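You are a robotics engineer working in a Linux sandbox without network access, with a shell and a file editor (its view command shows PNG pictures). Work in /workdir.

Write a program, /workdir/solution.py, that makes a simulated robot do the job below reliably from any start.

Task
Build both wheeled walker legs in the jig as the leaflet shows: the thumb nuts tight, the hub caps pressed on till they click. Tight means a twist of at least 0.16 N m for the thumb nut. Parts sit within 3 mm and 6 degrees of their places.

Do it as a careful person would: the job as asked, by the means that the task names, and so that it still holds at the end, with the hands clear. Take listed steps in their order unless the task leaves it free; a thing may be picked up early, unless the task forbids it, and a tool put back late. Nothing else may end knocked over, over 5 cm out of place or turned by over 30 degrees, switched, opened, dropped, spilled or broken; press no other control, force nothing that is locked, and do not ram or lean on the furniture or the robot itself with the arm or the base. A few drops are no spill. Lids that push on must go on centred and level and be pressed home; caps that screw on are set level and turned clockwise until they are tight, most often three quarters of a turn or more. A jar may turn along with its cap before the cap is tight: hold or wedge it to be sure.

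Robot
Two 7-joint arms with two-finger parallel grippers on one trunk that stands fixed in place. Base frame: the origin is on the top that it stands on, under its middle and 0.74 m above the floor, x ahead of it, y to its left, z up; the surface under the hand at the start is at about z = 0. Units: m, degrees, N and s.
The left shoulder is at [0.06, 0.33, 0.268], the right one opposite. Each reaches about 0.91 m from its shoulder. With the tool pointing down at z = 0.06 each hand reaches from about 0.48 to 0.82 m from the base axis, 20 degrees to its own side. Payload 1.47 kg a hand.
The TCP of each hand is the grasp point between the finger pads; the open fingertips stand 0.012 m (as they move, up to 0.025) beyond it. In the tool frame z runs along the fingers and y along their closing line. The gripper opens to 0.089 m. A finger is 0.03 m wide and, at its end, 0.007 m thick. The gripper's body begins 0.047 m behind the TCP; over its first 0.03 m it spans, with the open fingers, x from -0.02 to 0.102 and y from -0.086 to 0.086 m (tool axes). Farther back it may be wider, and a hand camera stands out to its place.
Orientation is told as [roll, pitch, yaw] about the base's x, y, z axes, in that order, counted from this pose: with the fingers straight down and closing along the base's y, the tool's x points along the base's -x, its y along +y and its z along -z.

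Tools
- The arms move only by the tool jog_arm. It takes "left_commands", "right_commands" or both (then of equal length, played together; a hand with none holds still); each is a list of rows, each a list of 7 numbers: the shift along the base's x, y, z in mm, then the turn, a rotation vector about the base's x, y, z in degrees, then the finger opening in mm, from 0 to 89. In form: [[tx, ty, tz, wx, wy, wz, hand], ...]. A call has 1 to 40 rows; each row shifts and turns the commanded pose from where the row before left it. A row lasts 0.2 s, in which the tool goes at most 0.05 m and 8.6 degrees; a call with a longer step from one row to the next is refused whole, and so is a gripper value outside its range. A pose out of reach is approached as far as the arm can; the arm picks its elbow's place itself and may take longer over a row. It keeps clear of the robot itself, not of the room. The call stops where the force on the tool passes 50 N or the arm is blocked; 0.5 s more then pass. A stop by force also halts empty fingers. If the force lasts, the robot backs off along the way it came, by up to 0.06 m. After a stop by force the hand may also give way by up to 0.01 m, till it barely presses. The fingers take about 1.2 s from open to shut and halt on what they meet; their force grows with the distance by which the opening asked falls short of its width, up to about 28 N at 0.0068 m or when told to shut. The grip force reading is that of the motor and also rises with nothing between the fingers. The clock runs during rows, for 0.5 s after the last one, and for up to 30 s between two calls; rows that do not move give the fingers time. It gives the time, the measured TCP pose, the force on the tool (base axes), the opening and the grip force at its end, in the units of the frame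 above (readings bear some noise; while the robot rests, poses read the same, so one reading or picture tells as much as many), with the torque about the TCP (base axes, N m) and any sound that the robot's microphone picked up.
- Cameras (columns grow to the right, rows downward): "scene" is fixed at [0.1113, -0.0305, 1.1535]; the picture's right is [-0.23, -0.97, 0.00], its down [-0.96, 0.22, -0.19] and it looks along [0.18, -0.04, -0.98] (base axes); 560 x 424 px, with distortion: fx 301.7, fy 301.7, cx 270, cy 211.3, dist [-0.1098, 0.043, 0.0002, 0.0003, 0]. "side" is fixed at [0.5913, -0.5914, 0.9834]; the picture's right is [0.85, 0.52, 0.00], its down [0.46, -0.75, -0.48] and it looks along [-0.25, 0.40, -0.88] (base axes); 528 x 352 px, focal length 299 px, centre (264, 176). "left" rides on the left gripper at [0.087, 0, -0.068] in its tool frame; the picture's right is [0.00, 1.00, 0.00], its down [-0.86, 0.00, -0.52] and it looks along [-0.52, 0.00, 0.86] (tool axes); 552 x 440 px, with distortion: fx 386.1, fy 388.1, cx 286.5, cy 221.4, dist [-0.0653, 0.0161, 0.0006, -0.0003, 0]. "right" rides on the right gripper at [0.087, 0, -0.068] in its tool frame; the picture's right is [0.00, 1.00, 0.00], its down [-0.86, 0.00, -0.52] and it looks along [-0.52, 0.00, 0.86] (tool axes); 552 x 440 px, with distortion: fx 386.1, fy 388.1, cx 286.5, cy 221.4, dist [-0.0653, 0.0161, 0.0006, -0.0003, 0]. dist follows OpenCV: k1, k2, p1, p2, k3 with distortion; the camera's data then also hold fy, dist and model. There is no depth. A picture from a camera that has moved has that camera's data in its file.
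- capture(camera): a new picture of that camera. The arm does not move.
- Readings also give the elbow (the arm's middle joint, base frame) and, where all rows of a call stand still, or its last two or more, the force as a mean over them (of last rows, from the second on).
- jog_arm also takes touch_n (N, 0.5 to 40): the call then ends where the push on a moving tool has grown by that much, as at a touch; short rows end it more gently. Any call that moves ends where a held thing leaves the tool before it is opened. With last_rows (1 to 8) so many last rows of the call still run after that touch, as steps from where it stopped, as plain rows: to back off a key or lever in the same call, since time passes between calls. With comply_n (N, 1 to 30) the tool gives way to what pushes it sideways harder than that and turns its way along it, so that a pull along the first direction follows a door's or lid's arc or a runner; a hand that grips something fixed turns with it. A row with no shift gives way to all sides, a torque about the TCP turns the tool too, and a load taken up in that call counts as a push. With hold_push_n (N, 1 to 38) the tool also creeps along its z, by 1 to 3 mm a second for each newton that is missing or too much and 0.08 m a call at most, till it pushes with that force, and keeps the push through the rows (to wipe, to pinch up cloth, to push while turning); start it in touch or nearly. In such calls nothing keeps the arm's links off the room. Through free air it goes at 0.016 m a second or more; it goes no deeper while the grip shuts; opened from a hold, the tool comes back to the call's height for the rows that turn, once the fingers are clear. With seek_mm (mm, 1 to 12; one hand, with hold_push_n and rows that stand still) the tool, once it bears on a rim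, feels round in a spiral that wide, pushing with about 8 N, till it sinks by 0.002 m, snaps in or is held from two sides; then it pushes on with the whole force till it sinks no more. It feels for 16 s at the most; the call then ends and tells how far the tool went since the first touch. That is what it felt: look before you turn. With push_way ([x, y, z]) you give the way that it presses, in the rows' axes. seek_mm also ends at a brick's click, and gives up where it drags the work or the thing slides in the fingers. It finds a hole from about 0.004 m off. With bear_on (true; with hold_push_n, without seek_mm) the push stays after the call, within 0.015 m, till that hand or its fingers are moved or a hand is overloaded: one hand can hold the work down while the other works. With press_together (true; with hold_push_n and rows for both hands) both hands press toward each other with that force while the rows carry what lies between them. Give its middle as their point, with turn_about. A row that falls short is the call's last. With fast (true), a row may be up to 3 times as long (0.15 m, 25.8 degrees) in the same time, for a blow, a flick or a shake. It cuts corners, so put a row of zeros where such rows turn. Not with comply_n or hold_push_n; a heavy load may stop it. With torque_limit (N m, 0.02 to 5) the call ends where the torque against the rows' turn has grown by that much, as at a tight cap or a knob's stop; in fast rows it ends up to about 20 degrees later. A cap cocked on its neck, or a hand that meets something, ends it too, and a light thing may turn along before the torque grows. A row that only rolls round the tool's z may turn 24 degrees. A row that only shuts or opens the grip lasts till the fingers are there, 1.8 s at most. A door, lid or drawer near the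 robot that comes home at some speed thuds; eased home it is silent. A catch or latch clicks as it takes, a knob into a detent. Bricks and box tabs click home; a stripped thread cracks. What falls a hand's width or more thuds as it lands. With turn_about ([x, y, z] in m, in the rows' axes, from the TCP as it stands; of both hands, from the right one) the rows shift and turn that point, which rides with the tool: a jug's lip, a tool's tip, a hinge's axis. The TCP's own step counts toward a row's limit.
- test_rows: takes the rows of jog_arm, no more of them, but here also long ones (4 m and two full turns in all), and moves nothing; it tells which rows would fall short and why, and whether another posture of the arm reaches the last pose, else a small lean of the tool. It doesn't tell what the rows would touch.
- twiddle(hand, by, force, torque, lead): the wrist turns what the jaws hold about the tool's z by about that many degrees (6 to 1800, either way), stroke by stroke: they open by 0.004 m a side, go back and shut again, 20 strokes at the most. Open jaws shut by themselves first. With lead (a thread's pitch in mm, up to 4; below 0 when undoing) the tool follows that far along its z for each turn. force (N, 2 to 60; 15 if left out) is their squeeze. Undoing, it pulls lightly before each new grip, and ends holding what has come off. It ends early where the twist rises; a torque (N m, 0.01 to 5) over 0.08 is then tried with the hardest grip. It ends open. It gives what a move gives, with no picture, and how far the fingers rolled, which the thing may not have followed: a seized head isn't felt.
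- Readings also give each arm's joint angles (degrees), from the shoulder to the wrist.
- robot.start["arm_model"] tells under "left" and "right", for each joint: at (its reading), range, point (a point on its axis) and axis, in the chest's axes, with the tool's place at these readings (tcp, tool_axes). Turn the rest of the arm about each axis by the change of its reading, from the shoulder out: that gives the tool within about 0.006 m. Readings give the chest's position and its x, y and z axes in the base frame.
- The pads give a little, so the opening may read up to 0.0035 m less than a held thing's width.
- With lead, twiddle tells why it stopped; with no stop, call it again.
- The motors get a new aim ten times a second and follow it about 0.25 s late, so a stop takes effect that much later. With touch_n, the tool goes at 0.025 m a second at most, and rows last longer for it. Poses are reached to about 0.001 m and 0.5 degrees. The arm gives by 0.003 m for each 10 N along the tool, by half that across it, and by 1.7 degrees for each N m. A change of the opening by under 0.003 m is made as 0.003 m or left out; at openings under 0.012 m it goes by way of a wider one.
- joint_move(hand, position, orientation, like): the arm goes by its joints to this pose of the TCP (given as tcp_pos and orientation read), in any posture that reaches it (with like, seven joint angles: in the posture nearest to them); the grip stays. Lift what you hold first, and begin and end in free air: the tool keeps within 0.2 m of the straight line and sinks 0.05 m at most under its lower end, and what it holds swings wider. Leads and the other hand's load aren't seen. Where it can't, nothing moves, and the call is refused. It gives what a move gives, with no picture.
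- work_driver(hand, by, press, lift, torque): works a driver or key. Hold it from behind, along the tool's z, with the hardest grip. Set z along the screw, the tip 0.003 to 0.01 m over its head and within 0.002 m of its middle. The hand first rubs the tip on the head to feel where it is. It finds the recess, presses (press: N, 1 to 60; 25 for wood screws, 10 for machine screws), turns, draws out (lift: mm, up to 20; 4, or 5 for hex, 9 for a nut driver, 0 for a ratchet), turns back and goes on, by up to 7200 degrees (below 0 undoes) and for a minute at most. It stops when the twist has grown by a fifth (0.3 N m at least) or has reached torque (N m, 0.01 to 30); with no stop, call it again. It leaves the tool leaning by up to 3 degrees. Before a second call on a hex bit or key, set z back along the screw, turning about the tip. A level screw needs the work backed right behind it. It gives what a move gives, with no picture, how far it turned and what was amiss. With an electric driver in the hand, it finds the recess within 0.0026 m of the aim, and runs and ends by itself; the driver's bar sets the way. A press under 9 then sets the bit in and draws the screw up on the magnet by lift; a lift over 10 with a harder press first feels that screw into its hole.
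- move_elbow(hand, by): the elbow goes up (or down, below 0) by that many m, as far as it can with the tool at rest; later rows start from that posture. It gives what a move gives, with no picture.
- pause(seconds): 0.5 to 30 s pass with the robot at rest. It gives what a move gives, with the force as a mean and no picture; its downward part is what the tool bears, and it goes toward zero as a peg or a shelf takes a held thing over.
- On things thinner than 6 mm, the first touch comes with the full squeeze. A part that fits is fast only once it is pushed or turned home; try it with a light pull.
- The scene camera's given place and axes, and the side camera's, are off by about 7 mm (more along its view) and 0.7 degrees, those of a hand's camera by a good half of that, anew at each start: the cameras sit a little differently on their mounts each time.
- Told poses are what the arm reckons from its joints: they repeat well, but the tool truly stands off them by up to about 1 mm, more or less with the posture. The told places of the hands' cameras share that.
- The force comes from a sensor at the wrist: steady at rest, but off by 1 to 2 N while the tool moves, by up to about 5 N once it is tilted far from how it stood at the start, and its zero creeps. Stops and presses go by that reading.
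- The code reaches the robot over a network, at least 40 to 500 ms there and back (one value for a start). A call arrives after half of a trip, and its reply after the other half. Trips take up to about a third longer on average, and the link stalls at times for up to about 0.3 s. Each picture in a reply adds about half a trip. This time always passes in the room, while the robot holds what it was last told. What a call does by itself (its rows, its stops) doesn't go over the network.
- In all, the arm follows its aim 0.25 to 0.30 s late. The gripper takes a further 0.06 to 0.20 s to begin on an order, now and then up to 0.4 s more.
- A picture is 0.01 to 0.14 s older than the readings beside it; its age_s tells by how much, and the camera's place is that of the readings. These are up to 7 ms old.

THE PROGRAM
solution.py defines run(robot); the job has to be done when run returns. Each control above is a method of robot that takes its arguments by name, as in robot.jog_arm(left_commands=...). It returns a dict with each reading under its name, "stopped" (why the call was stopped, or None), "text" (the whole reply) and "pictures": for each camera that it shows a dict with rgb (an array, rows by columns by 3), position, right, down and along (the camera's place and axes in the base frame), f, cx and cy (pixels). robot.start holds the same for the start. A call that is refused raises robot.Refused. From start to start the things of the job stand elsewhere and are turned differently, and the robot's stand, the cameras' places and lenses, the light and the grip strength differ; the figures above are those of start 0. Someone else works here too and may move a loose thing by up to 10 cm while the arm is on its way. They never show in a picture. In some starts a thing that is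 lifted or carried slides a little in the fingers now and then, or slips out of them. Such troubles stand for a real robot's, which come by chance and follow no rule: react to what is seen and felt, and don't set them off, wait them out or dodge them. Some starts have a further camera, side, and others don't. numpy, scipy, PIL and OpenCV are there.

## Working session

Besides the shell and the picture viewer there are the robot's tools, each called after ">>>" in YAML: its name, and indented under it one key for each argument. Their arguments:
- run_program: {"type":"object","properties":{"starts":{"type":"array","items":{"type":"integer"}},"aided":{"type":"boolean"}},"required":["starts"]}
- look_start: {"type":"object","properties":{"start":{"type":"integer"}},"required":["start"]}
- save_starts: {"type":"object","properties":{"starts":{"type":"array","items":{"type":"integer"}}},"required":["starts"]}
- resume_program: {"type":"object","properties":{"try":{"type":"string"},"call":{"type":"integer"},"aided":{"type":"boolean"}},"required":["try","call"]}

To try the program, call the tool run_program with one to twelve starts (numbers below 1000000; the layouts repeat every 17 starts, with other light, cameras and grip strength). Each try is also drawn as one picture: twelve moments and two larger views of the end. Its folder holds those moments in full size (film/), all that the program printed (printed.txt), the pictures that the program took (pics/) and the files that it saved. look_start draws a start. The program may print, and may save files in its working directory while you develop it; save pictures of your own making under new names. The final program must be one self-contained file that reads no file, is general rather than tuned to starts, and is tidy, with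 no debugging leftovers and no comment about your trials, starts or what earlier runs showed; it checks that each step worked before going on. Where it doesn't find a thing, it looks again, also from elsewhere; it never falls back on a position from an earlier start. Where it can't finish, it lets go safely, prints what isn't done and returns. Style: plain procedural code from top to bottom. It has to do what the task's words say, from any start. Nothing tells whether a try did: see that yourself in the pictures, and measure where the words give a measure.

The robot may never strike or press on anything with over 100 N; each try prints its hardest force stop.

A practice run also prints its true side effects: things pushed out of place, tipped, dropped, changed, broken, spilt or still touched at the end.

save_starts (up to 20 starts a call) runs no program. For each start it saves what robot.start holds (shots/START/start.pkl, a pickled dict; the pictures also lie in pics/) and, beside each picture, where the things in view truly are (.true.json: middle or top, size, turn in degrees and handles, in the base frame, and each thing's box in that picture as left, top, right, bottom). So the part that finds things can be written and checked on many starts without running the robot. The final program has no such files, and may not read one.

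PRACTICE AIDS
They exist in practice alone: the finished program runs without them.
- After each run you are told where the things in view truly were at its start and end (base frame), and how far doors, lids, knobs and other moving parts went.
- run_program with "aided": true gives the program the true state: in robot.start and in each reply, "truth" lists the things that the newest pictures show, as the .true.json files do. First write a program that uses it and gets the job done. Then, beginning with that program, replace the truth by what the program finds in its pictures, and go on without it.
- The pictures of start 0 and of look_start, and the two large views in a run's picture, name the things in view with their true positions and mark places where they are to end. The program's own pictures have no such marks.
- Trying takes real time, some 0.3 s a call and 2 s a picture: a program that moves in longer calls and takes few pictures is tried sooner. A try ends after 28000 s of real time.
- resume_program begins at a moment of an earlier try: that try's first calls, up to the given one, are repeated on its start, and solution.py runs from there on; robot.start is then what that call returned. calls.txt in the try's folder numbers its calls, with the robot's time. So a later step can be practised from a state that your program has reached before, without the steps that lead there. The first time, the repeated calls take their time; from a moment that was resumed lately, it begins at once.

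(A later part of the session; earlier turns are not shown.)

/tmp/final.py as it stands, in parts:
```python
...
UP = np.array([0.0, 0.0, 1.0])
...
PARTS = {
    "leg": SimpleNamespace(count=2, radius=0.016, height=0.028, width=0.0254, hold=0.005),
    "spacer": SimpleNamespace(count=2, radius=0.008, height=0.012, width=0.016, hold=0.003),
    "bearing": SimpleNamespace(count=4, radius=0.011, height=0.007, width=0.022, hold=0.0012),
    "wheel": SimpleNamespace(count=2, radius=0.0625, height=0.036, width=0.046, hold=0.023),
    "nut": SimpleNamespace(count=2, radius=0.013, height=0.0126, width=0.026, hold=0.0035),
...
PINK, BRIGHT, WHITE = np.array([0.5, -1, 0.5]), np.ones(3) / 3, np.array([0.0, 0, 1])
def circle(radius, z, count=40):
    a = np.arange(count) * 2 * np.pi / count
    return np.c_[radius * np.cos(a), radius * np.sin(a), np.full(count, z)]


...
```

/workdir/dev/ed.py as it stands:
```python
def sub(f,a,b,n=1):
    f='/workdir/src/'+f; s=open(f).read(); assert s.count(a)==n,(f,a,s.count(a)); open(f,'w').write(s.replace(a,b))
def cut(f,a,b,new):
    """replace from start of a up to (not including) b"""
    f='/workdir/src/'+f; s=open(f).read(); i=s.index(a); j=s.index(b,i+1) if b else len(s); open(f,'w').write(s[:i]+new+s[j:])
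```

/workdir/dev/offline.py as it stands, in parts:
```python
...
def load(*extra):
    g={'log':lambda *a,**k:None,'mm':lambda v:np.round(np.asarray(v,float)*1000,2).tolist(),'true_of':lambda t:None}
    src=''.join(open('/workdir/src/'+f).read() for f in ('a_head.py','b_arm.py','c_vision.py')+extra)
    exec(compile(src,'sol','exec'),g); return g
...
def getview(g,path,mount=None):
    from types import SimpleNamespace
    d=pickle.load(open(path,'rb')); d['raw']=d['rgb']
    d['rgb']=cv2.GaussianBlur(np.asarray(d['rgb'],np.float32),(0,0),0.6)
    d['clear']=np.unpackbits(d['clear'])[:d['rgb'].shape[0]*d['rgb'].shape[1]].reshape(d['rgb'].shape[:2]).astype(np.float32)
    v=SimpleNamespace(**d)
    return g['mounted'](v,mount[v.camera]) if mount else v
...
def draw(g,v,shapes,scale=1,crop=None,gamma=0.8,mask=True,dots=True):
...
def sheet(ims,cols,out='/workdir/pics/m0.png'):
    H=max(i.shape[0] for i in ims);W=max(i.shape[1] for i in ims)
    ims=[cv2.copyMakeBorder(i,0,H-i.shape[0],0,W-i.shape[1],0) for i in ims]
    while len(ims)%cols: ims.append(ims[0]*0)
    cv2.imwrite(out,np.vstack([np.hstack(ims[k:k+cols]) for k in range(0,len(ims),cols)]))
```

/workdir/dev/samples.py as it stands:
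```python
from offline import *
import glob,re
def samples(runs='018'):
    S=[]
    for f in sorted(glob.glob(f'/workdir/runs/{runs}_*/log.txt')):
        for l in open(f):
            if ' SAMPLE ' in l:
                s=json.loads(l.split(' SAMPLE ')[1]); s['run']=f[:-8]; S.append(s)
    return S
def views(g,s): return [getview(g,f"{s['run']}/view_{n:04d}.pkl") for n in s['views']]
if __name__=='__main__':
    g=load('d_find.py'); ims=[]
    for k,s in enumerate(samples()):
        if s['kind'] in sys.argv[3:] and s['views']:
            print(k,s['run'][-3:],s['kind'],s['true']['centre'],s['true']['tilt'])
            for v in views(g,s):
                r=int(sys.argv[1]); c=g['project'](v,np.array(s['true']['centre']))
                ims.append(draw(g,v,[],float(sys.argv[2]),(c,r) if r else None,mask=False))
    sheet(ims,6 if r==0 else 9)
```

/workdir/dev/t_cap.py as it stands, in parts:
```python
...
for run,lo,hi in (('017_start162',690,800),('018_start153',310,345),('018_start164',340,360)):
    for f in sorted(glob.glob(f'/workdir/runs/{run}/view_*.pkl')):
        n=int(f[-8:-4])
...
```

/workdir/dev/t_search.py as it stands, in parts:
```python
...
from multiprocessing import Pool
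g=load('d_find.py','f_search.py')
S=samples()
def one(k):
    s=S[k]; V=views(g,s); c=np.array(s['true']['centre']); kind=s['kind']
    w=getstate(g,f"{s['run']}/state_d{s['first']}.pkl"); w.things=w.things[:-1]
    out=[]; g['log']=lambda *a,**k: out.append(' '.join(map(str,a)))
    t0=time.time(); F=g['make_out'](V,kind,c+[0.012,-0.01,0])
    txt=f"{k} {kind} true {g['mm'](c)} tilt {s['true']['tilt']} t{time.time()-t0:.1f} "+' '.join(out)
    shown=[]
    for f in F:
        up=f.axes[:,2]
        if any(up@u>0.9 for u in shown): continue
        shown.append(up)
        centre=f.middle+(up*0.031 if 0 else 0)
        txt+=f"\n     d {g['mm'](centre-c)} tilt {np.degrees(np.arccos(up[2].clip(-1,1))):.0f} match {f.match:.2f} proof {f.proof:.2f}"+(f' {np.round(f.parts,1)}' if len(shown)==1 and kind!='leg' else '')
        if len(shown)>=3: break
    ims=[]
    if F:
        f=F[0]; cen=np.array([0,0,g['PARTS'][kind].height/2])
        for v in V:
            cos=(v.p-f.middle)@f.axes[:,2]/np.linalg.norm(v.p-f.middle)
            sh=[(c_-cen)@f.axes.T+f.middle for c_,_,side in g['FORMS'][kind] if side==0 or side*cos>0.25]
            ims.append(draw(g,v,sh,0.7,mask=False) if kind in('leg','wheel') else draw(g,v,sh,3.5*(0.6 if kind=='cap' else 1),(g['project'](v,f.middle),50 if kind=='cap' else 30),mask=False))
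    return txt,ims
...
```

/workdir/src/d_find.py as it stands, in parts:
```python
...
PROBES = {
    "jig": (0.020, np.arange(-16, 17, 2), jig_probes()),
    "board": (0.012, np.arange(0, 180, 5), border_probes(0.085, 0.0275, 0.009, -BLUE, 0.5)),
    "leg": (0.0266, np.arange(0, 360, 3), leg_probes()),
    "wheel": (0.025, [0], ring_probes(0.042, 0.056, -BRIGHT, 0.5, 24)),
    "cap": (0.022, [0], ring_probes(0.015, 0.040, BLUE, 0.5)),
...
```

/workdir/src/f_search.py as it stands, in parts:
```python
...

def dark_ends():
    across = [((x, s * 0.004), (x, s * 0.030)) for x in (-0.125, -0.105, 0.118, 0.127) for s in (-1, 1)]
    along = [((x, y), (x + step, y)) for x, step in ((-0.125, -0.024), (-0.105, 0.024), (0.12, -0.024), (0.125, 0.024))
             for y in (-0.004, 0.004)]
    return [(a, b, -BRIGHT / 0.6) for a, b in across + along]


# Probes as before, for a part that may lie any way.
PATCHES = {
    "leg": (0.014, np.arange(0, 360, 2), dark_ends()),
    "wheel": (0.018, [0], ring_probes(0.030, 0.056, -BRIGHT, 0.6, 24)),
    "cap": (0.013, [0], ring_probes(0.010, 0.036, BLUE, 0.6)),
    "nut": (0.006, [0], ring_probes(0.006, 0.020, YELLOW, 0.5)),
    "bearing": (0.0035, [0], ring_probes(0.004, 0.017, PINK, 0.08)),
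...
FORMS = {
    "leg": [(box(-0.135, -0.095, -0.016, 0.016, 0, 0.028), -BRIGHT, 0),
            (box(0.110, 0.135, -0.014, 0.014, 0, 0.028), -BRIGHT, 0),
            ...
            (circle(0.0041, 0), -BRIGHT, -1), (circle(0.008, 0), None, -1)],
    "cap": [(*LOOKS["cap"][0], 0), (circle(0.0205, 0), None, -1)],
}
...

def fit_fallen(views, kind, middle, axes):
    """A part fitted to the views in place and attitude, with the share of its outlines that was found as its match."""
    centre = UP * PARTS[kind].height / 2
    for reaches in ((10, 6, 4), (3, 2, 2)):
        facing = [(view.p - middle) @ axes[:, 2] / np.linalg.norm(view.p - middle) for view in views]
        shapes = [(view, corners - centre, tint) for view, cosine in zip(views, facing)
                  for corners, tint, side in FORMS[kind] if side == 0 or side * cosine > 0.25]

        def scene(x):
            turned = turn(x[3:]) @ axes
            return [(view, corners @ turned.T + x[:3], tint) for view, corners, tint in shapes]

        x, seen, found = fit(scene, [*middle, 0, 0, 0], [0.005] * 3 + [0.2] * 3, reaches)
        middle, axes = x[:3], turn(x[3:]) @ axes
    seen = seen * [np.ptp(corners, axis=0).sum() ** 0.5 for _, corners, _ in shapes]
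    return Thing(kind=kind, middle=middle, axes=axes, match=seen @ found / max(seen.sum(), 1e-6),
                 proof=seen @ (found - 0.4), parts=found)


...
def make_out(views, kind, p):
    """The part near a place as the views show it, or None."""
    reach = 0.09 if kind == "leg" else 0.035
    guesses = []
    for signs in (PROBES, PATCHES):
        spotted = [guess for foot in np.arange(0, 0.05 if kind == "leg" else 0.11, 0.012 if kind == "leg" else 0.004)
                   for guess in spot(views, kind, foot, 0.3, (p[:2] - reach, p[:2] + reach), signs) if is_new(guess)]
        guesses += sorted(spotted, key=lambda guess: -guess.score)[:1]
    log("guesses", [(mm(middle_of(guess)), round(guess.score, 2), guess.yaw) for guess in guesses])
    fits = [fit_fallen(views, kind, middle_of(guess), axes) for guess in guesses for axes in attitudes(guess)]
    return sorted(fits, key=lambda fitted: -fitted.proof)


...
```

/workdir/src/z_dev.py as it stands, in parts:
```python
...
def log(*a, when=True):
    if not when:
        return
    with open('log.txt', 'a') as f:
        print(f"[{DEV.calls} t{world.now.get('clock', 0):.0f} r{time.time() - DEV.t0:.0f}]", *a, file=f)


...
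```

View /workdir/pics/m0.png

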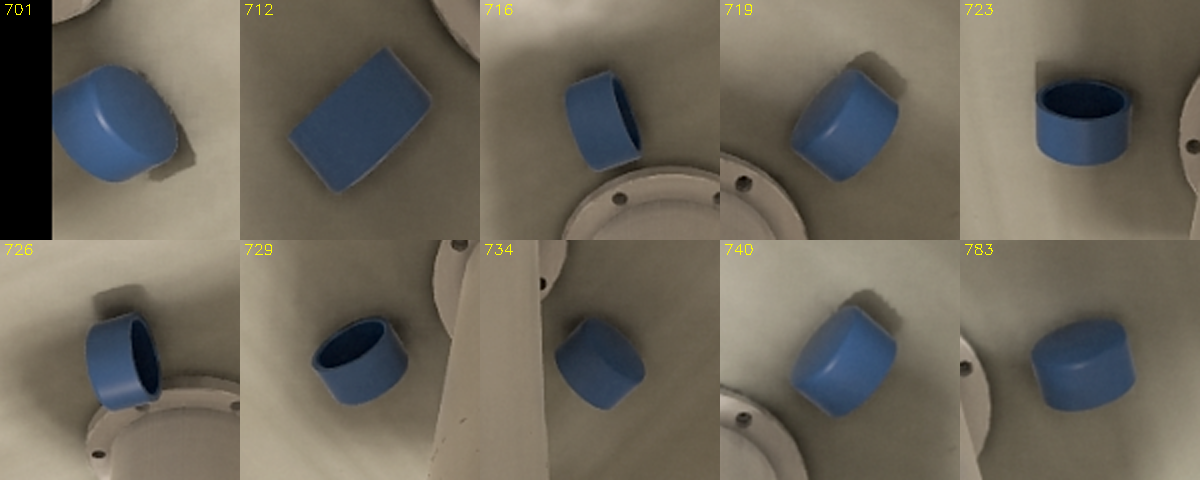

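```bash
cd /workdir && python3 - <<'E'
import sys; sys.path.insert(0,'dev')
from ed import *
sub('f_search.py','(circle(0.0205, 0), None, -1)]','(circle(0.0205, 0), -BRIGHT, -1)]')
sub('f_search.py','''    centre = UP * PARTS[kind].height / 2
    for reaches''','''    centre, flat = UP * PARTS[kind].height / 2, kind != "leg" and abs(axes[2, 2]) == 1
    for reaches''')
sub('f_search.py','[0.005] * 3 + [0.2] * 3','[0.005] * 3 + [1e-6 if flat else 0.2] * 3')
sub('f_search.py','proof=seen @ (found - 0.4), parts=found)','proof=seen @ (found - 0.35) * (1.2 if flat else 1), parts=found)')
E
cd dev && cat > t_up.py <<'E'
from samples import *
from multiprocessing import Pool
g=load('d_find.py','f_search.py')
def cases():
    C=[]
    for f in sorted(glob.glob('/workdir/runs/017_*/log.txt')):
        ns=sorted(int(p[-8:-4]) for p in glob.glob(f[:-7]+'view_*.pkl'))
        for l in open(f):
            m=re.match(r'\[(\d+) .*\] (nut|cap) (left|right) high \[(.*?)\]',l)
            if m:
                k=ns.index(int(m[1])); C.append((f[:-7],ns[k-1],ns[k],m[2],np.array(eval(m[4]))/1000))
    return C
def one(c):
    run,a,b,kind,p=c
    V=[getview(g,f'{run}view_{n:04d}.pkl') for n in (a,b)]
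    mid=p+[0,0,g['PARTS'][kind].height/2]
    u=g['fit_fallen'](V,kind,mid,np.eye(3)); d=g['fit_fallen'](V,kind,mid+[0,0,0.003*(kind=='nut')],g['DOWN'])
    return f"{run[-4:-1]} {kind} up {u.proof:.2f} {np.round(u.parts,1)} dz {1000*(u.middle-mid)[2]:.1f} down {d.proof:.2f} {np.round(d.parts,1)} dz {1000*(d.middle-mid)[2]:.1f}"
with Pool(2) as p:
    for t in sorted(p.map(one,cases()),key=lambda t:t[4:]): print(t)
E
export OMP_NUM_THREADS=1 OPENBLAS_NUM_THREADS=1; python3 t_up.py; python3 t_search.py nut cap 10 20 26 25
```

```text
164 cap up 0.10 [0.9 0. ] dz -3.0 down -0.14 [0.9 0.  0.  0. ] dz -6.6
164 cap up 0.40 [0.7 0.9] dz -0.8 down -0.10 [0.5 0.  0.3 0.4] dz 1.9
161 cap up 0.43 [0.8 0.9] dz -0.9 down -0.14 [0.4 0.  0.3 0.3] dz 0.7
164 cap up 0.43 [0.8 0.9] dz -1.0 down -0.10 [0.4 0.  0.3 0.4] dz 0.4
129 cap up 0.44 [0.9 0.9] dz -0.6 down -0.01 [0.5 0.  0.3 0.5] dz 1.9
169 cap up 0.44 [0.9 0.9] dz -0.7 down -0.14 [0.5 0.  0.2 0.2] dz 0.2
157 cap up 0.45 [0.9 0.9] dz -0.4 down -0.05 [0.5 0.  0.3 0.5] dz 1.1
161 cap up 0.45 [0.9 0.9] dz -0.4 down 0.17 [0.9 0.  0.8 0. ] dz -3.6
153 cap up 0.45 [0.9 0.9] dz -1.6 down 0.17 [0.8 0.  0.9 0. ] dz -4.7
145 cap up 0.46 [0.9 0.9] dz -0.3 down -0.13 [0.4 0.  0.2 0.5] dz 0.9
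157 cap up 0.47 [0.9 0.9] dz -0.4 down -0.10 [0.4 0.  0.3 0.4] dz 1.7
162 cap up 0.47 [0.9 0.9] dz -0.4 down -0.16 [0.4 0.  0.1 0.4] dz 0.6
162 cap up 0.47 [0.9 0.9] dz -0.9 down -0.12 [0.4 0.  0.3 0.3] dz 1.4
129 cap up 0.47 [0.9 0.9] dz -1.1 down -0.06 [0.5 0.  0.3 0.4] dz 1.5
158 cap up 0.47 [0.9 0.9] dz -1.4 down -0.07 [0.5 0.  0.2 0.5] dz -0.5
158 cap up 0.48 [0.9 1. ] dz -0.9 down -0.13 [0.4 0.  0.2 0.5] dz 0.5
169 cap up 0.48 [1.  0.9] dz -0.8 down -0.12 [0.5 0.  0.2 0.4] dz 1.1
153 cap up 0.48 [1.  0.9] dz -0.8 down -0.13 [0.4 0.  0.2 0.5] dz 0.8
145 cap up 0.49 [1.  0.9] dz -0.6 down -0.15 [0.4 0.  0.2 0.4] dz 0.3
129 cap up 0.53 [1. 1.] dz -1.1 down 0.30 [1. 0. 1. 0.] dz -5.5
158 nut up 0.34 [0.5 1.  0.8 0.8] dz 0.8 down 0.17 [0.4 0.9 0.  0.8 0.3 0.4] dz 4.6
129 nut up 0.37 [0.6 0.6 0.9 1. ] dz 1.2 down 0.19 [0.5 1.  0.1 0.9 0.2 0.2] dz 4.5
158 nut up 0.38 [0.5 1.  0.8 1. ] dz 0.6 down 0.07 [0.5 0.6 0.  0.8 0.2 0.2] dz 4.0
145 nut up 0.39 [0.7 0.6 0.9 1. ] dz 0.9 down 0.06 [0.7 0.2 0.  0.9 0.1 0. ] dz 3.9
145 nut up 0.40 [0.6 0.6 1.  1. ] dz 4.7 down 0.21 [0.6 0.6 0.1 1.  0.5 0.1] dz 7.8
164 nut up 0.42 [0.6 1.  0.8 1. ] dz -0.1 down 0.19 [0.6 0.6 0.2 0.8 0.1 0.3] dz 3.2
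162 nut up 0.43 [0.6 1.  0.9 1. ] dz 0.2 down 0.07 [0.3 1.  0.  0.9 0.  0.1] dz 4.3
145 nut up 0.44 [0.6 0.9 0.9 1. ] dz 1.4 down 0.09 [0.6 0.3 0.  0.9 0.1 0.2] dz 4.4
153 nut up 0.45 [0.9 0.8 0.8 1. ] dz 0.0 down 0.32 [0.9 0.9 0.2 0.9 0.1 0.3] dz 3.4
158 nut up 0.46 [0.8 0.8 0.9 1. ] dz -0.1 down 0.15 [0.8 0.6 0.  0.9 0.  0. ] dz 3.3
157 nut up 0.47 [0.7 1.  0.9 1. ] dz 0.0 down 0.16 [0.7 0.4 0.1 0.9 0.1 0.2] dz 3.1
129 nut up 0.48 [0.8 0.8 0.9 1. ] dz -0.2 down 0.26 [0.8 0.8 0.1 0.9 0.1 0.3] dz 3.3
157 nut up 0.48 [0.8 1.  0.9 1. ] dz 0.2 down 0.16 [0.6 0.9 0.1 0.9 0.1 0. ] dz 3.7
169 nut up 0.48 [1.  0.8 0.8 1. ] dz 1.1 down 0.29 [1.  0.5 0.4 0.8 0.2 0.2] dz 4.2
161 nut up 0.50 [0.8 0.9 0.9 1. ] dz 0.3 down 0.16 [0.8 0.6 0.  0.9 0.1 0. ] dz 3.5
162 nut up 0.50 [0.8 1.  0.9 1. ] dz -0.0 down 0.20 [0.7 1.  0.  0.9 0.1 0. ] dz 3.6
161 nut up 0.51 [0.9 1.  0.9 1. ] dz 0.9 down 0.26 [0.8 0.8 0.1 0.9 0.1 0.3] dz 4.2
153 nut up 0.52 [0.9 1.  0.9 1. ] dz -0.1 down 0.35 [0.9 0.8 0.3 0.9 0.3 0.3] dz 3.4
145 nut up 0.53 [0.9 1.  0.9 1. ] dz 1.8 down 0.21 [0.9 0.3 0.1 0.9 0.2 0.2] dz 4.9
162 nut up 0.54 [0.9 1.  0.9 1. ] dz 1.5 down 0.23 [0.9 0.9 0.  1.  0.  0. ] dz 4.8
145 nut up 0.55 [1.  0.9 0.9 1. ] dz 2.1 down 0.27 [1.  0.4 0.1 0.9 0.2 0.2] dz 5.3
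169 nut up 0.55 [1.  1.  0.9 1. ] dz 0.6 down 0.44 [0.9 1.  0.5 0.9 0.2 0.4] dz 4.2
164 nut up 0.56 [1.  1.  0.9 1. ] dz 1.9 down 0.31 [1.  0.4 0.2 0.9 0.1 0.4] dz 5.0
10 bearing true [471.0, -534.0, 4.0] tilt 180 t1.1 guesses [([472.0, -534.0, 3.5], 0.93, 0.0), ([475.0, -538.5, 7.5], 0.74, 0.0)]
     d [0.27, 0.29, -0.99] tilt 0 match 0.66 proof 0.64 [0.2 1.  1.  0.1 1.  1.  0.1 1.  1. ]
     d [-1.88, 0.01, -1.45] tilt 31 match 0.71 proof 0.62
     d [1.06, -2.18, 1.35] tilt 81 match 0.61 proof 0.17
11 nut true [337.0, 202.0, 6.0] tilt 180 t1.6 guesses [([336.5, 200.5, 6.3], 0.63, 0.0), ([338.0, 202.0, 6.3], 0.68, 0.0)]
     d [-0.71, 0.15, 0.52] tilt 180 match 0.70 proof 0.69 [0.8 1.  0.5 0.6 0.9 0.3 0.9 0.5 0.8]
     d [-0.88, 0.1, -2.25] tilt 0 match 0.76 proof 0.55
     d [-0.96, 1.03, 1.19] tilt 147 match 0.48 proof 0.22
14 cap true [446.0, -144.0, 25.0] tilt 0 t1.5 guesses [([444.0, -144.0, 13.0], 1.0, 0.0), ([439.5, -144.0, 21.0], 1.0, 0.0)]
     d [0.01, 0.59, -0.64] tilt 0 match 0.87 proof 0.64 [0.9 0.9 0.7]
     d [-0.01, 0.6, -4.42] tilt 180 match 0.48 proof 0.29
     d [1.75, 0.17, -0.58] tilt 57 match 0.54 proof 0.20
20 spacer true [390.0, -98.0, 18.0] tilt 180 t1.2 guesses [([389.5, -99.5, 18.0], 0.93, 0.0), ([386.5, -132.5, 34.0], 0.98, 0.0)]
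     d [0.08, -1.03, 0.49] tilt 0 match 0.86 proof 0.95 [0.8 0.8 1.  0.8 0.9 0.9 0.9 0.9 0.9]
     d [-0.15, 2.24, 0.65] tilt 36 match 0.53 proof 0.28
     d [3.0, -3.37, 1.16] tilt 43 match 0.49 proof 0.22
25 spacer true [366.0, 112.0, 10.0] tilt 42 t1.2 guesses [([361.0, 112.0, 10.0], 0.68, 0.0), ([407.5, 110.5, 22.0], 0.78, 0.0)]
     d [-0.19, 0.25, -0.26] tilt 44 match 0.77 proof 0.66 [0.7 1.  1.  0.6 0.6 0.9 0.6 0.7 1. ]
     d [41.25, -2.97, 7.81] tilt 76 match 0.43 proof 0.10
     d [41.91, -4.17, 2.28] tilt 84 match 0.46 proof 0.10
26 spacer true [272.0, -145.0, 6.0] tilt 0 t1.1 guesses [([270.0, -145.0, 6.0], 0.79, 0.0), ([300.0, -134.5, 30.0], 0.45, 0.0)]
     d [-1.01, 0.02, -0.48] tilt 0 match 0.90 proof 1.03 [0.8 1.  1.  0.8 1.  1.  0.6 1.  0.9]
     d [2.22, 1.18, -0.38] tilt 37 match 0.53 proof 0.28
     d [0.93, 2.44, -1.83] tilt 41 match 0.48 proof 0.20
30 nut true [273.0, -154.0, 6.0] tilt 180 t1.6 guesses [([272.5, -155.5, 6.3], 0.87, 0.0), ([274.0, -155.5, 6.3], 0.92, 0.0)]
     d [-1.48, -0.16, 0.23] tilt 180 match 0.66 proof 0.62 [0.9 0.6 0.7 0.6 0.6 0.4 0.9 0.2 0.8]
     d [-1.51, -0.15, -2.81] tilt 0 match 0.68 proof 0.45
     d [-0.74, -0.24, -1.5] tilt 30 match 0.62 proof 0.30
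```

```bash
cd /workdir/dev && export OMP_NUM_THREADS=1 OPENBLAS_NUM_THREADS=1; python3 t_search.py leg wheel
```

```text
0 leg true [392.0, -227.0, 45.0] tilt 0 t4.7 guesses [([461.0, -231.0, 14.0], 0.91, 177.0), ([408.5, -291.0, 14.0], 0.88, 36.0)]
     d [69.14, -3.87, -31.32] tilt 1 match 0.66 proof 1.21
     d [64.19, -3.79, -31.84] tilt 96 match 0.44 proof 0.28
     d [68.59, -4.12, -31.98] tilt 68 match 0.40 proof 0.16
1 leg true [385.0, -237.0, 45.0] tilt 0 t5.0 guesses [([482.5, -242.5, 14.0], 0.72, 177.0), ([392.5, -241.0, 26.0], 0.88, 352.0)]
     d [0.56, -0.04, -30.79] tilt 1 match 0.71 proof 1.93
     d [93.44, -8.45, -31.04] tilt 99 match 0.46 proof 0.27
     d [94.92, -8.02, -32.03] tilt 90 match 0.36 proof 0.03
2 leg true [358.0, -32.0, 27.0] tilt 90 t4.7 guesses [([422.5, 24.0, 14.0], 0.49, 288.0), ([340.0, -105.0, 14.0], 0.87, 0.0)]
     d [-21.42, -76.15, -21.35] tilt 74 match 0.35 proof -0.00
     d [68.55, 49.32, -9.79] tilt 112 match 0.16 proof -0.47
     d [66.25, 54.1, -13.73] tilt 94 match 0.14 proof -0.47
3 leg true [388.0, -1.0, 30.0] tilt 87 t5.0 guesses [([464.5, 71.5, 14.0], 0.6, 120.0), ([326.5, 32.5, 26.0], 0.89, 226.0)]
     d [76.03, 74.47, -19.4] tilt 100 match 0.25 proof -0.25
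     d [76.94, 73.82, -16.6] tilt 96 match 0.21 proof -0.32
     d [76.35, 74.99, -18.12] tilt 65 match 0.23 proof -0.32
4 leg true [166.0, -38.0, 15.0] tilt 90 t4.8 guesses [([265.0, -28.5, 14.0], 0.6, 84.0), ([170.5, -46.5, 14.0], 0.92, 332.0)]
     d [103.13, 2.71, -12.35] tilt 67 match 0.32 proof -0.08
     d [102.92, 9.19, -7.84] tilt 4 match 0.31 proof -0.14
     d [101.99, 4.49, -7.77] tilt 46 match 0.28 proof -0.29
5 leg true [378.0, -88.0, 27.0] tilt 90 t4.9 guesses [([394.5, -188.0, 14.0], 0.49, 234.0), ([385.5, -156.5, 26.0], 0.89, 152.0)]
     d [17.02, -101.73, -9.31] tilt 104 match 0.16 proof -0.54
     d [9.15, -74.87, 0.9] tilt 101 match 0.14 proof -0.65
     d [7.85, -64.37, 10.45] tilt 55 match 0.12 proof -0.68
6 leg true [343.0, -202.0, 15.0] tilt 90 t5.0 guesses [([304.0, -129.5, 14.0], 0.58, 219.0), ([328.0, -126.5, 14.0], 0.91, 224.0)]
     d [-41.91, 69.45, -1.3] tilt 111 match 0.19 proof -0.54
     d [-14.4, 74.17, 3.45] tilt 106 match 0.15 proof -0.62
     d [-18.58, 76.53, -0.99] tilt 62 match 0.16 proof -0.69
15 wheel true [202.0, -82.0, 38.0] tilt 22 t1.1 guesses [([201.5, -80.5, 34.0], 0.91, 0.0), ([200.0, -85.0, 50.0], 1.0, 0.0)]
     d [-0.01, -0.32, -0.5] tilt 21 match 0.98 proof 1.12 [1.  1.  1.  0.8 1.  1. ]
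     d [-3.78, 0.05, 5.74] tilt 18 match 0.23 proof -0.21
18 leg true [188.0, -195.0, 45.0] tilt 0 t5.1 guesses [([188.0, -196.0, 14.0], 0.98, 345.0), ([236.0, -136.0, 14.0], 0.93, 302.0)]
     d [-0.53, -0.29, -32.04] tilt 1 match 0.75 proof 2.22
     d [0.17, 0.61, -35.47] tilt 80 match 0.47 proof 0.50
     d [-0.07, -0.1, -32.94] tilt 88 match 0.43 proof 0.35
19 leg true [355.0, -97.0, 71.0] tilt 0 t5.1 guesses [([424.0, -93.5, 38.0], 0.9, 183.0), ([398.5, -141.5, 14.0], 0.85, 218.0)]
     d [69.52, 4.19, -31.46] tilt 0 match 0.70 proof 1.34
     d [65.35, 3.89, -31.21] tilt 91 match 0.50 proof 0.33
     d [65.19, 3.79, -31.2] tilt 90 match 0.46 proof 0.30
24 wheel true [287.0, 68.0, 49.0] tilt 37 t1.0 guesses [([283.5, 60.5, 38.0], 0.67, 0.0), ([283.5, 65.0, 54.0], 0.87, 0.0)]
     d [-3.52, -1.29, -3.5] tilt 34 match 0.40 proof 0.08 [0.5 0.4 0.6 0.1 0.3 0.1]
     d [-2.56, -8.8, -16.56] tilt 22 match 0.38 proof 0.04
     d [-1.33, -10.99, -11.89] tilt 24 match 0.24 proof -0.20
```

```bash
cd /workdir/dev && cat > t_v.py <<'E'
from samples import *
g=load('d_find.py'); S=samples(); ims=[]
for k in map(int,sys.argv[1:]):
    for v in views(g,S[k]): ims.append(draw(g,v,[],0.85,mask=False))
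sheet(ims,3)
E
python3 t_v.py 2 3 5 6
```

```text
(no output)
```

View /workdir/pics/m0.png

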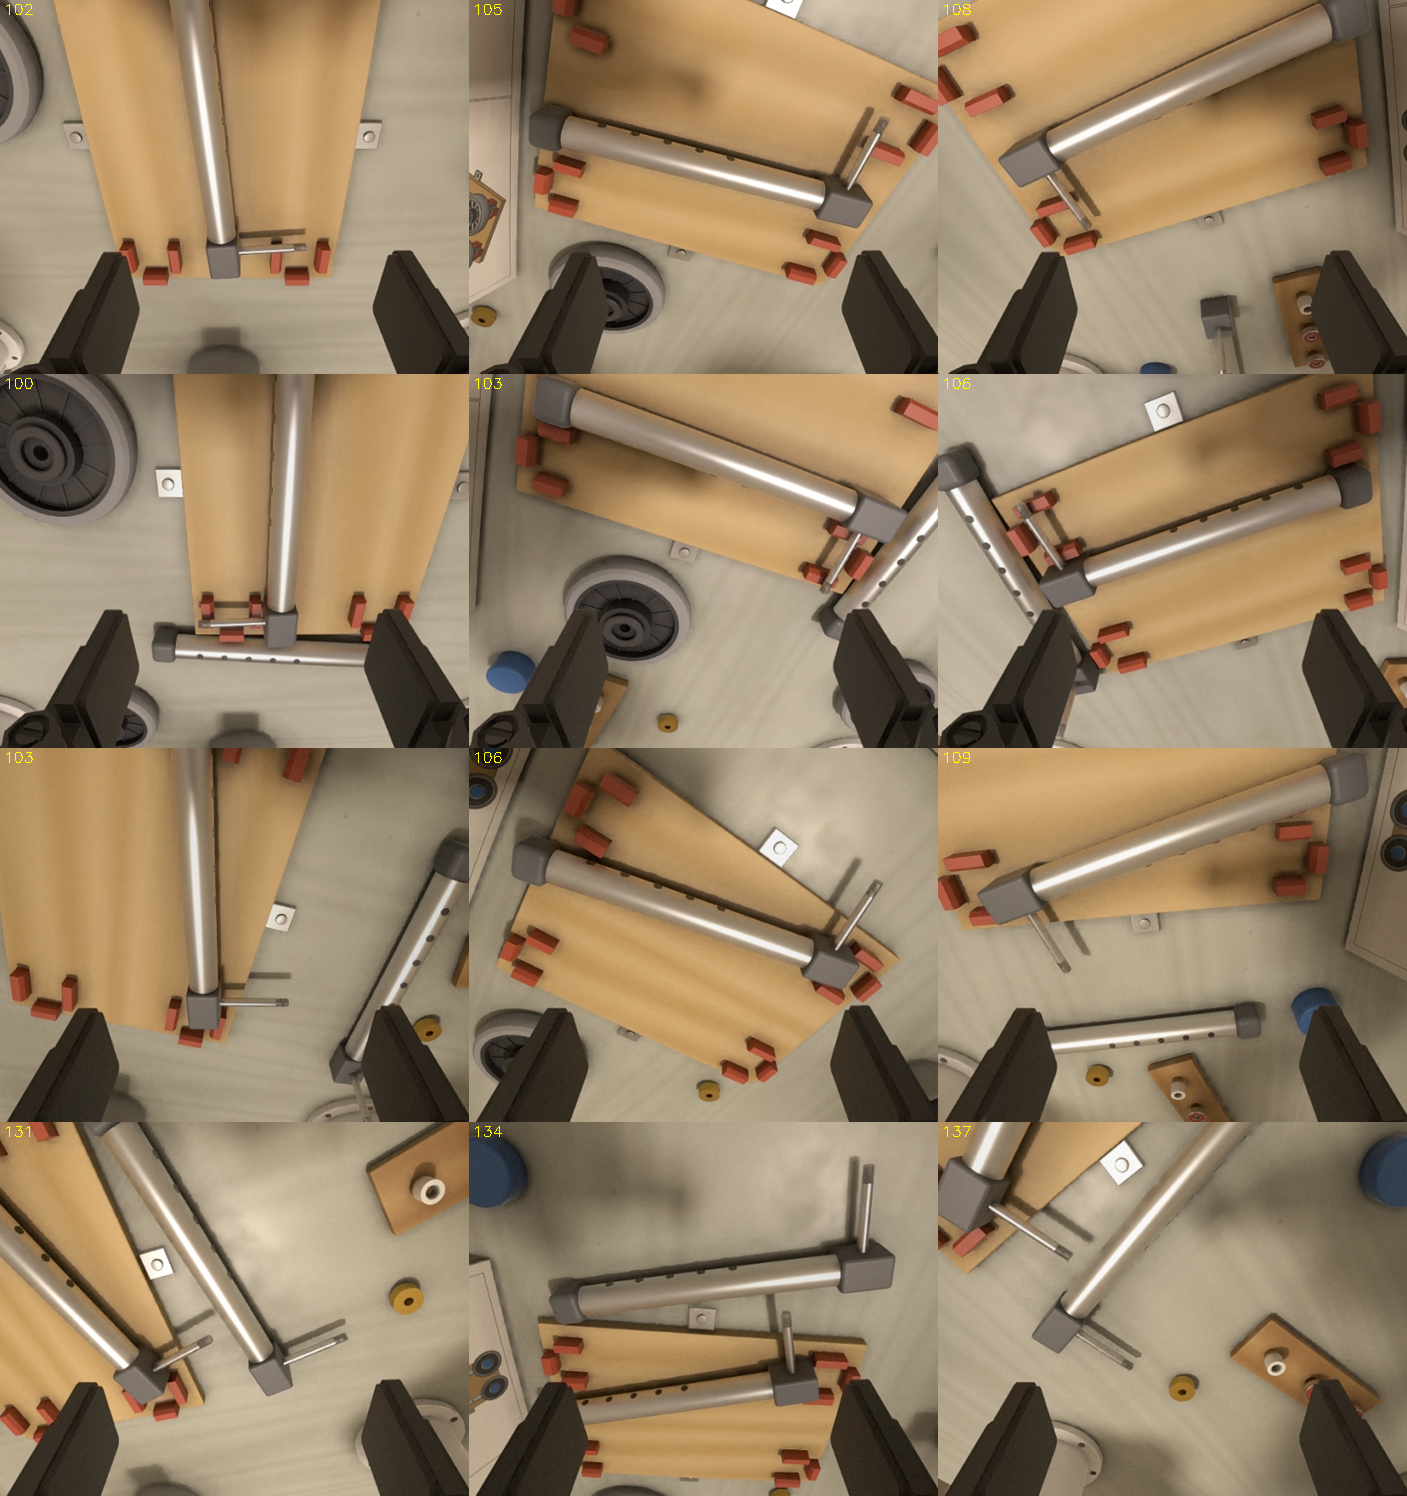

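```bash
cd /workdir && python3 - <<'E'
import sys; sys.path.insert(0,'dev')
from ed import *
cut('f_search.py','def dark_ends','# Probes as before','''SLATE = np.array([-1.0, 0, 0.5])


def lying_leg_probes():
    ends = [((x, s * 0.004), (x, s * 0.030)) for x in (-0.125, -0.105, 0.118, 0.127) for s in (-1, 1)]
    ends += [((x, 0), (x + step, 0)) for x, step in ((-0.125, -0.024), (-0.105, 0.024), (0.12, -0.024), (0.125, 0.024))]
    tube = [((x, 0), (x, s * 0.0125), WHITE / 0.4) for x in np.linspace(-0.08, 0.095, 5) for s in (-1, 1)]
    return [(a, b, SLATE / 0.4) for a, b in ends] + tube


''')
sub('f_search.py','dark_ends()','lying_leg_probes()')
sub('f_search.py','0, 0.028), -BRIGHT, 0)','0, 0.028), SLATE, 0)',2)
sub('f_search.py','''        guesses += sorted(spotted, key=lambda guess: -guess.score)[:1]''','''        guesses += sorted(spotted, key=lambda guess: -guess.score)[:2]''')
sub('f_search.py','for signs in (PROBES, PATCHES):','for signs in (PROBES, PATCHES)[kind == "leg":]:')
E
cd dev; sed -i 's/centre=f.middle+(up\*0.031 if 0 else 0)/centre=f.middle+(up*0.031 if kind=="leg" else 0)/' t_search.py;  export OMP_NUM_THREADS=1 OPENBLAS_NUM_THREADS=1; python3 t_search.py leg wheel
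```

```text
0 leg true [392.0, -227.0, 45.0] tilt 0 t4.7 guesses [([386.0, -226.5, 26.0], 0.84, 358.0), ([393.5, -228.0, 14.0], 0.82, 358.0)]
     d [-0.81, -0.15, -0.52] tilt 0 match 0.75 proof 2.14
     d [-6.59, -30.56, -35.22] tilt 98 match 0.48 proof 0.50
     d [0.83, 30.13, -37.54] tilt 101 match 0.45 proof 0.39
1 leg true [385.0, -237.0, 45.0] tilt 0 t4.5 guesses [([434.5, -295.0, 38.0], 0.52, 184.0), ([338.5, -328.0, 26.0], 0.51, 304.0)]
     d [37.78, -59.37, 10.8] tilt 4 match 0.32 proof -0.15
     d [40.82, -91.83, -22.92] tilt 86 match 0.29 proof -0.16
     d [48.74, -29.99, -10.03] tilt 86 match 0.28 proof -0.21
2 leg true [358.0, -32.0, 27.0] tilt 90 t4.6 guesses [([352.0, 0.0, 26.0], 0.94, 4.0), ([349.0, -1.5, 38.0], 0.92, 4.0)]
     d [-0.21, -0.0, -0.06] tilt 88 match 0.64 proof 1.23
     d [-5.06, 61.72, -0.09] tilt 89 match 0.58 proof 0.71
     d [-4.62, 46.63, 26.0] tilt 31 match 0.37 proof 0.10
3 leg true [388.0, -1.0, 30.0] tilt 87 t4.7 guesses [([391.0, -30.5, 38.0], 0.92, 0.0), ([383.5, -33.5, 26.0], 0.9, 0.0)]
     d [-1.16, -0.23, -0.69] tilt 86 match 0.52 proof 0.73
     d [0.44, -61.55, -6.56] tilt 98 match 0.44 proof 0.27
     d [-4.02, -16.87, 24.62] tilt 27 match 0.32 proof -0.18
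4 leg true [166.0, -38.0, 15.0] tilt 90 t4.9 guesses [([197.5, -48.0, 14.0], 0.78, 74.0), ([193.0, -51.0, 26.0], 0.77, 74.0)]
     d [-0.48, 0.64, -2.44] tilt 93 match 0.50 proof 0.60
     d [59.07, -17.03, 1.18] tilt 85 match 0.45 proof 0.41
     d [53.43, -14.94, 17.54] tilt 55 match 0.39 proof 0.19
5 leg true [378.0, -88.0, 27.0] tilt 90 t4.5 guesses [([375.0, -57.5, 38.0], 0.87, 14.0), ([366.0, -57.5, 26.0], 0.86, 14.0)]
     d [-0.91, 0.03, 0.21] tilt 88 match 0.61 proof 1.11
     d [-15.8, 60.15, -2.2] tilt 93 match 0.48 proof 0.47
     d [-15.07, 46.64, 25.02] tilt 35 match 0.33 proof -0.11
6 leg true [343.0, -202.0, 15.0] tilt 90 t4.8 guesses [([341.5, -171.5, 26.0], 0.83, 12.0), ([332.5, -170.0, 14.0], 0.79, 14.0)]
     d [-0.23, -0.36, 1.39] tilt 89 match 0.60 proof 1.16
     d [-13.52, 60.11, 0.3] tilt 91 match 0.48 proof 0.47
     d [-8.44, 47.57, 26.55] tilt 35 match 0.39 proof 0.23
15 wheel true [202.0, -82.0, 38.0] tilt 22 t1.7 guesses [([201.5, -80.5, 34.0], 0.91, 0.0), ([200.0, -80.5, 30.0], 0.91, 0.0), ([200.0, -85.0, 50.0], 1.0, 0.0), ([200.0, -85.0, 54.0], 1.0, 0.0)]
     d [-0.01, -0.32, -0.5] tilt 21 match 0.98 proof 1.12 [1.  1.  1.  0.8 1.  1. ]
     d [-3.9, -0.0, 6.73] tilt 19 match 0.24 proof -0.20
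18 leg true [188.0, -195.0, 45.0] tilt 0 t4.8 guesses [([185.0, -196.0, 14.0], 0.81, 344.0), ([183.5, -196.0, 26.0], 0.8, 344.0)]
     d [-0.78, -0.15, -1.08] tilt 1 match 0.74 proof 2.13
     d [7.75, 29.52, -34.3] tilt 94 match 0.44 proof 0.35
     d [-8.52, -30.28, -32.61] tilt 91 match 0.42 proof 0.30
19 leg true [355.0, -97.0, 71.0] tilt 0 t4.7 guesses [([365.5, -95.0, 50.0], 0.87, 184.0), ([353.5, -96.5, 38.0], 0.84, 4.0)]
     d [-0.52, -0.12, -0.67] tilt 0 match 0.75 proof 2.06
     d [12.49, 31.23, -37.76] tilt 101 match 0.54 proof 0.74
     d [1.39, -30.88, -35.02] tilt 96 match 0.48 proof 0.56
24 wheel true [287.0, 68.0, 49.0] tilt 37 t1.5 guesses [([283.5, 60.5, 38.0], 0.67, 0.0), ([285.0, 60.5, 42.0], 0.65, 0.0), ([283.5, 65.0, 54.0], 0.87, 0.0), ([288.0, 63.5, 58.0], 0.86, 0.0)]
     d [0.23, -0.9, -0.07] tilt 37 match 0.86 proof 0.91 [1.  0.6 1.  0.4 0.9 0.6]
     d [-2.56, -8.8, -16.56] tilt 22 match 0.38 proof 0.04
     d [-1.33, -10.99, -11.89] tilt 24 match 0.24 proof -0.20
```

```bash
cd /workdir/dev && python3 t_v.py 1 4
```

```text
(no output)
```

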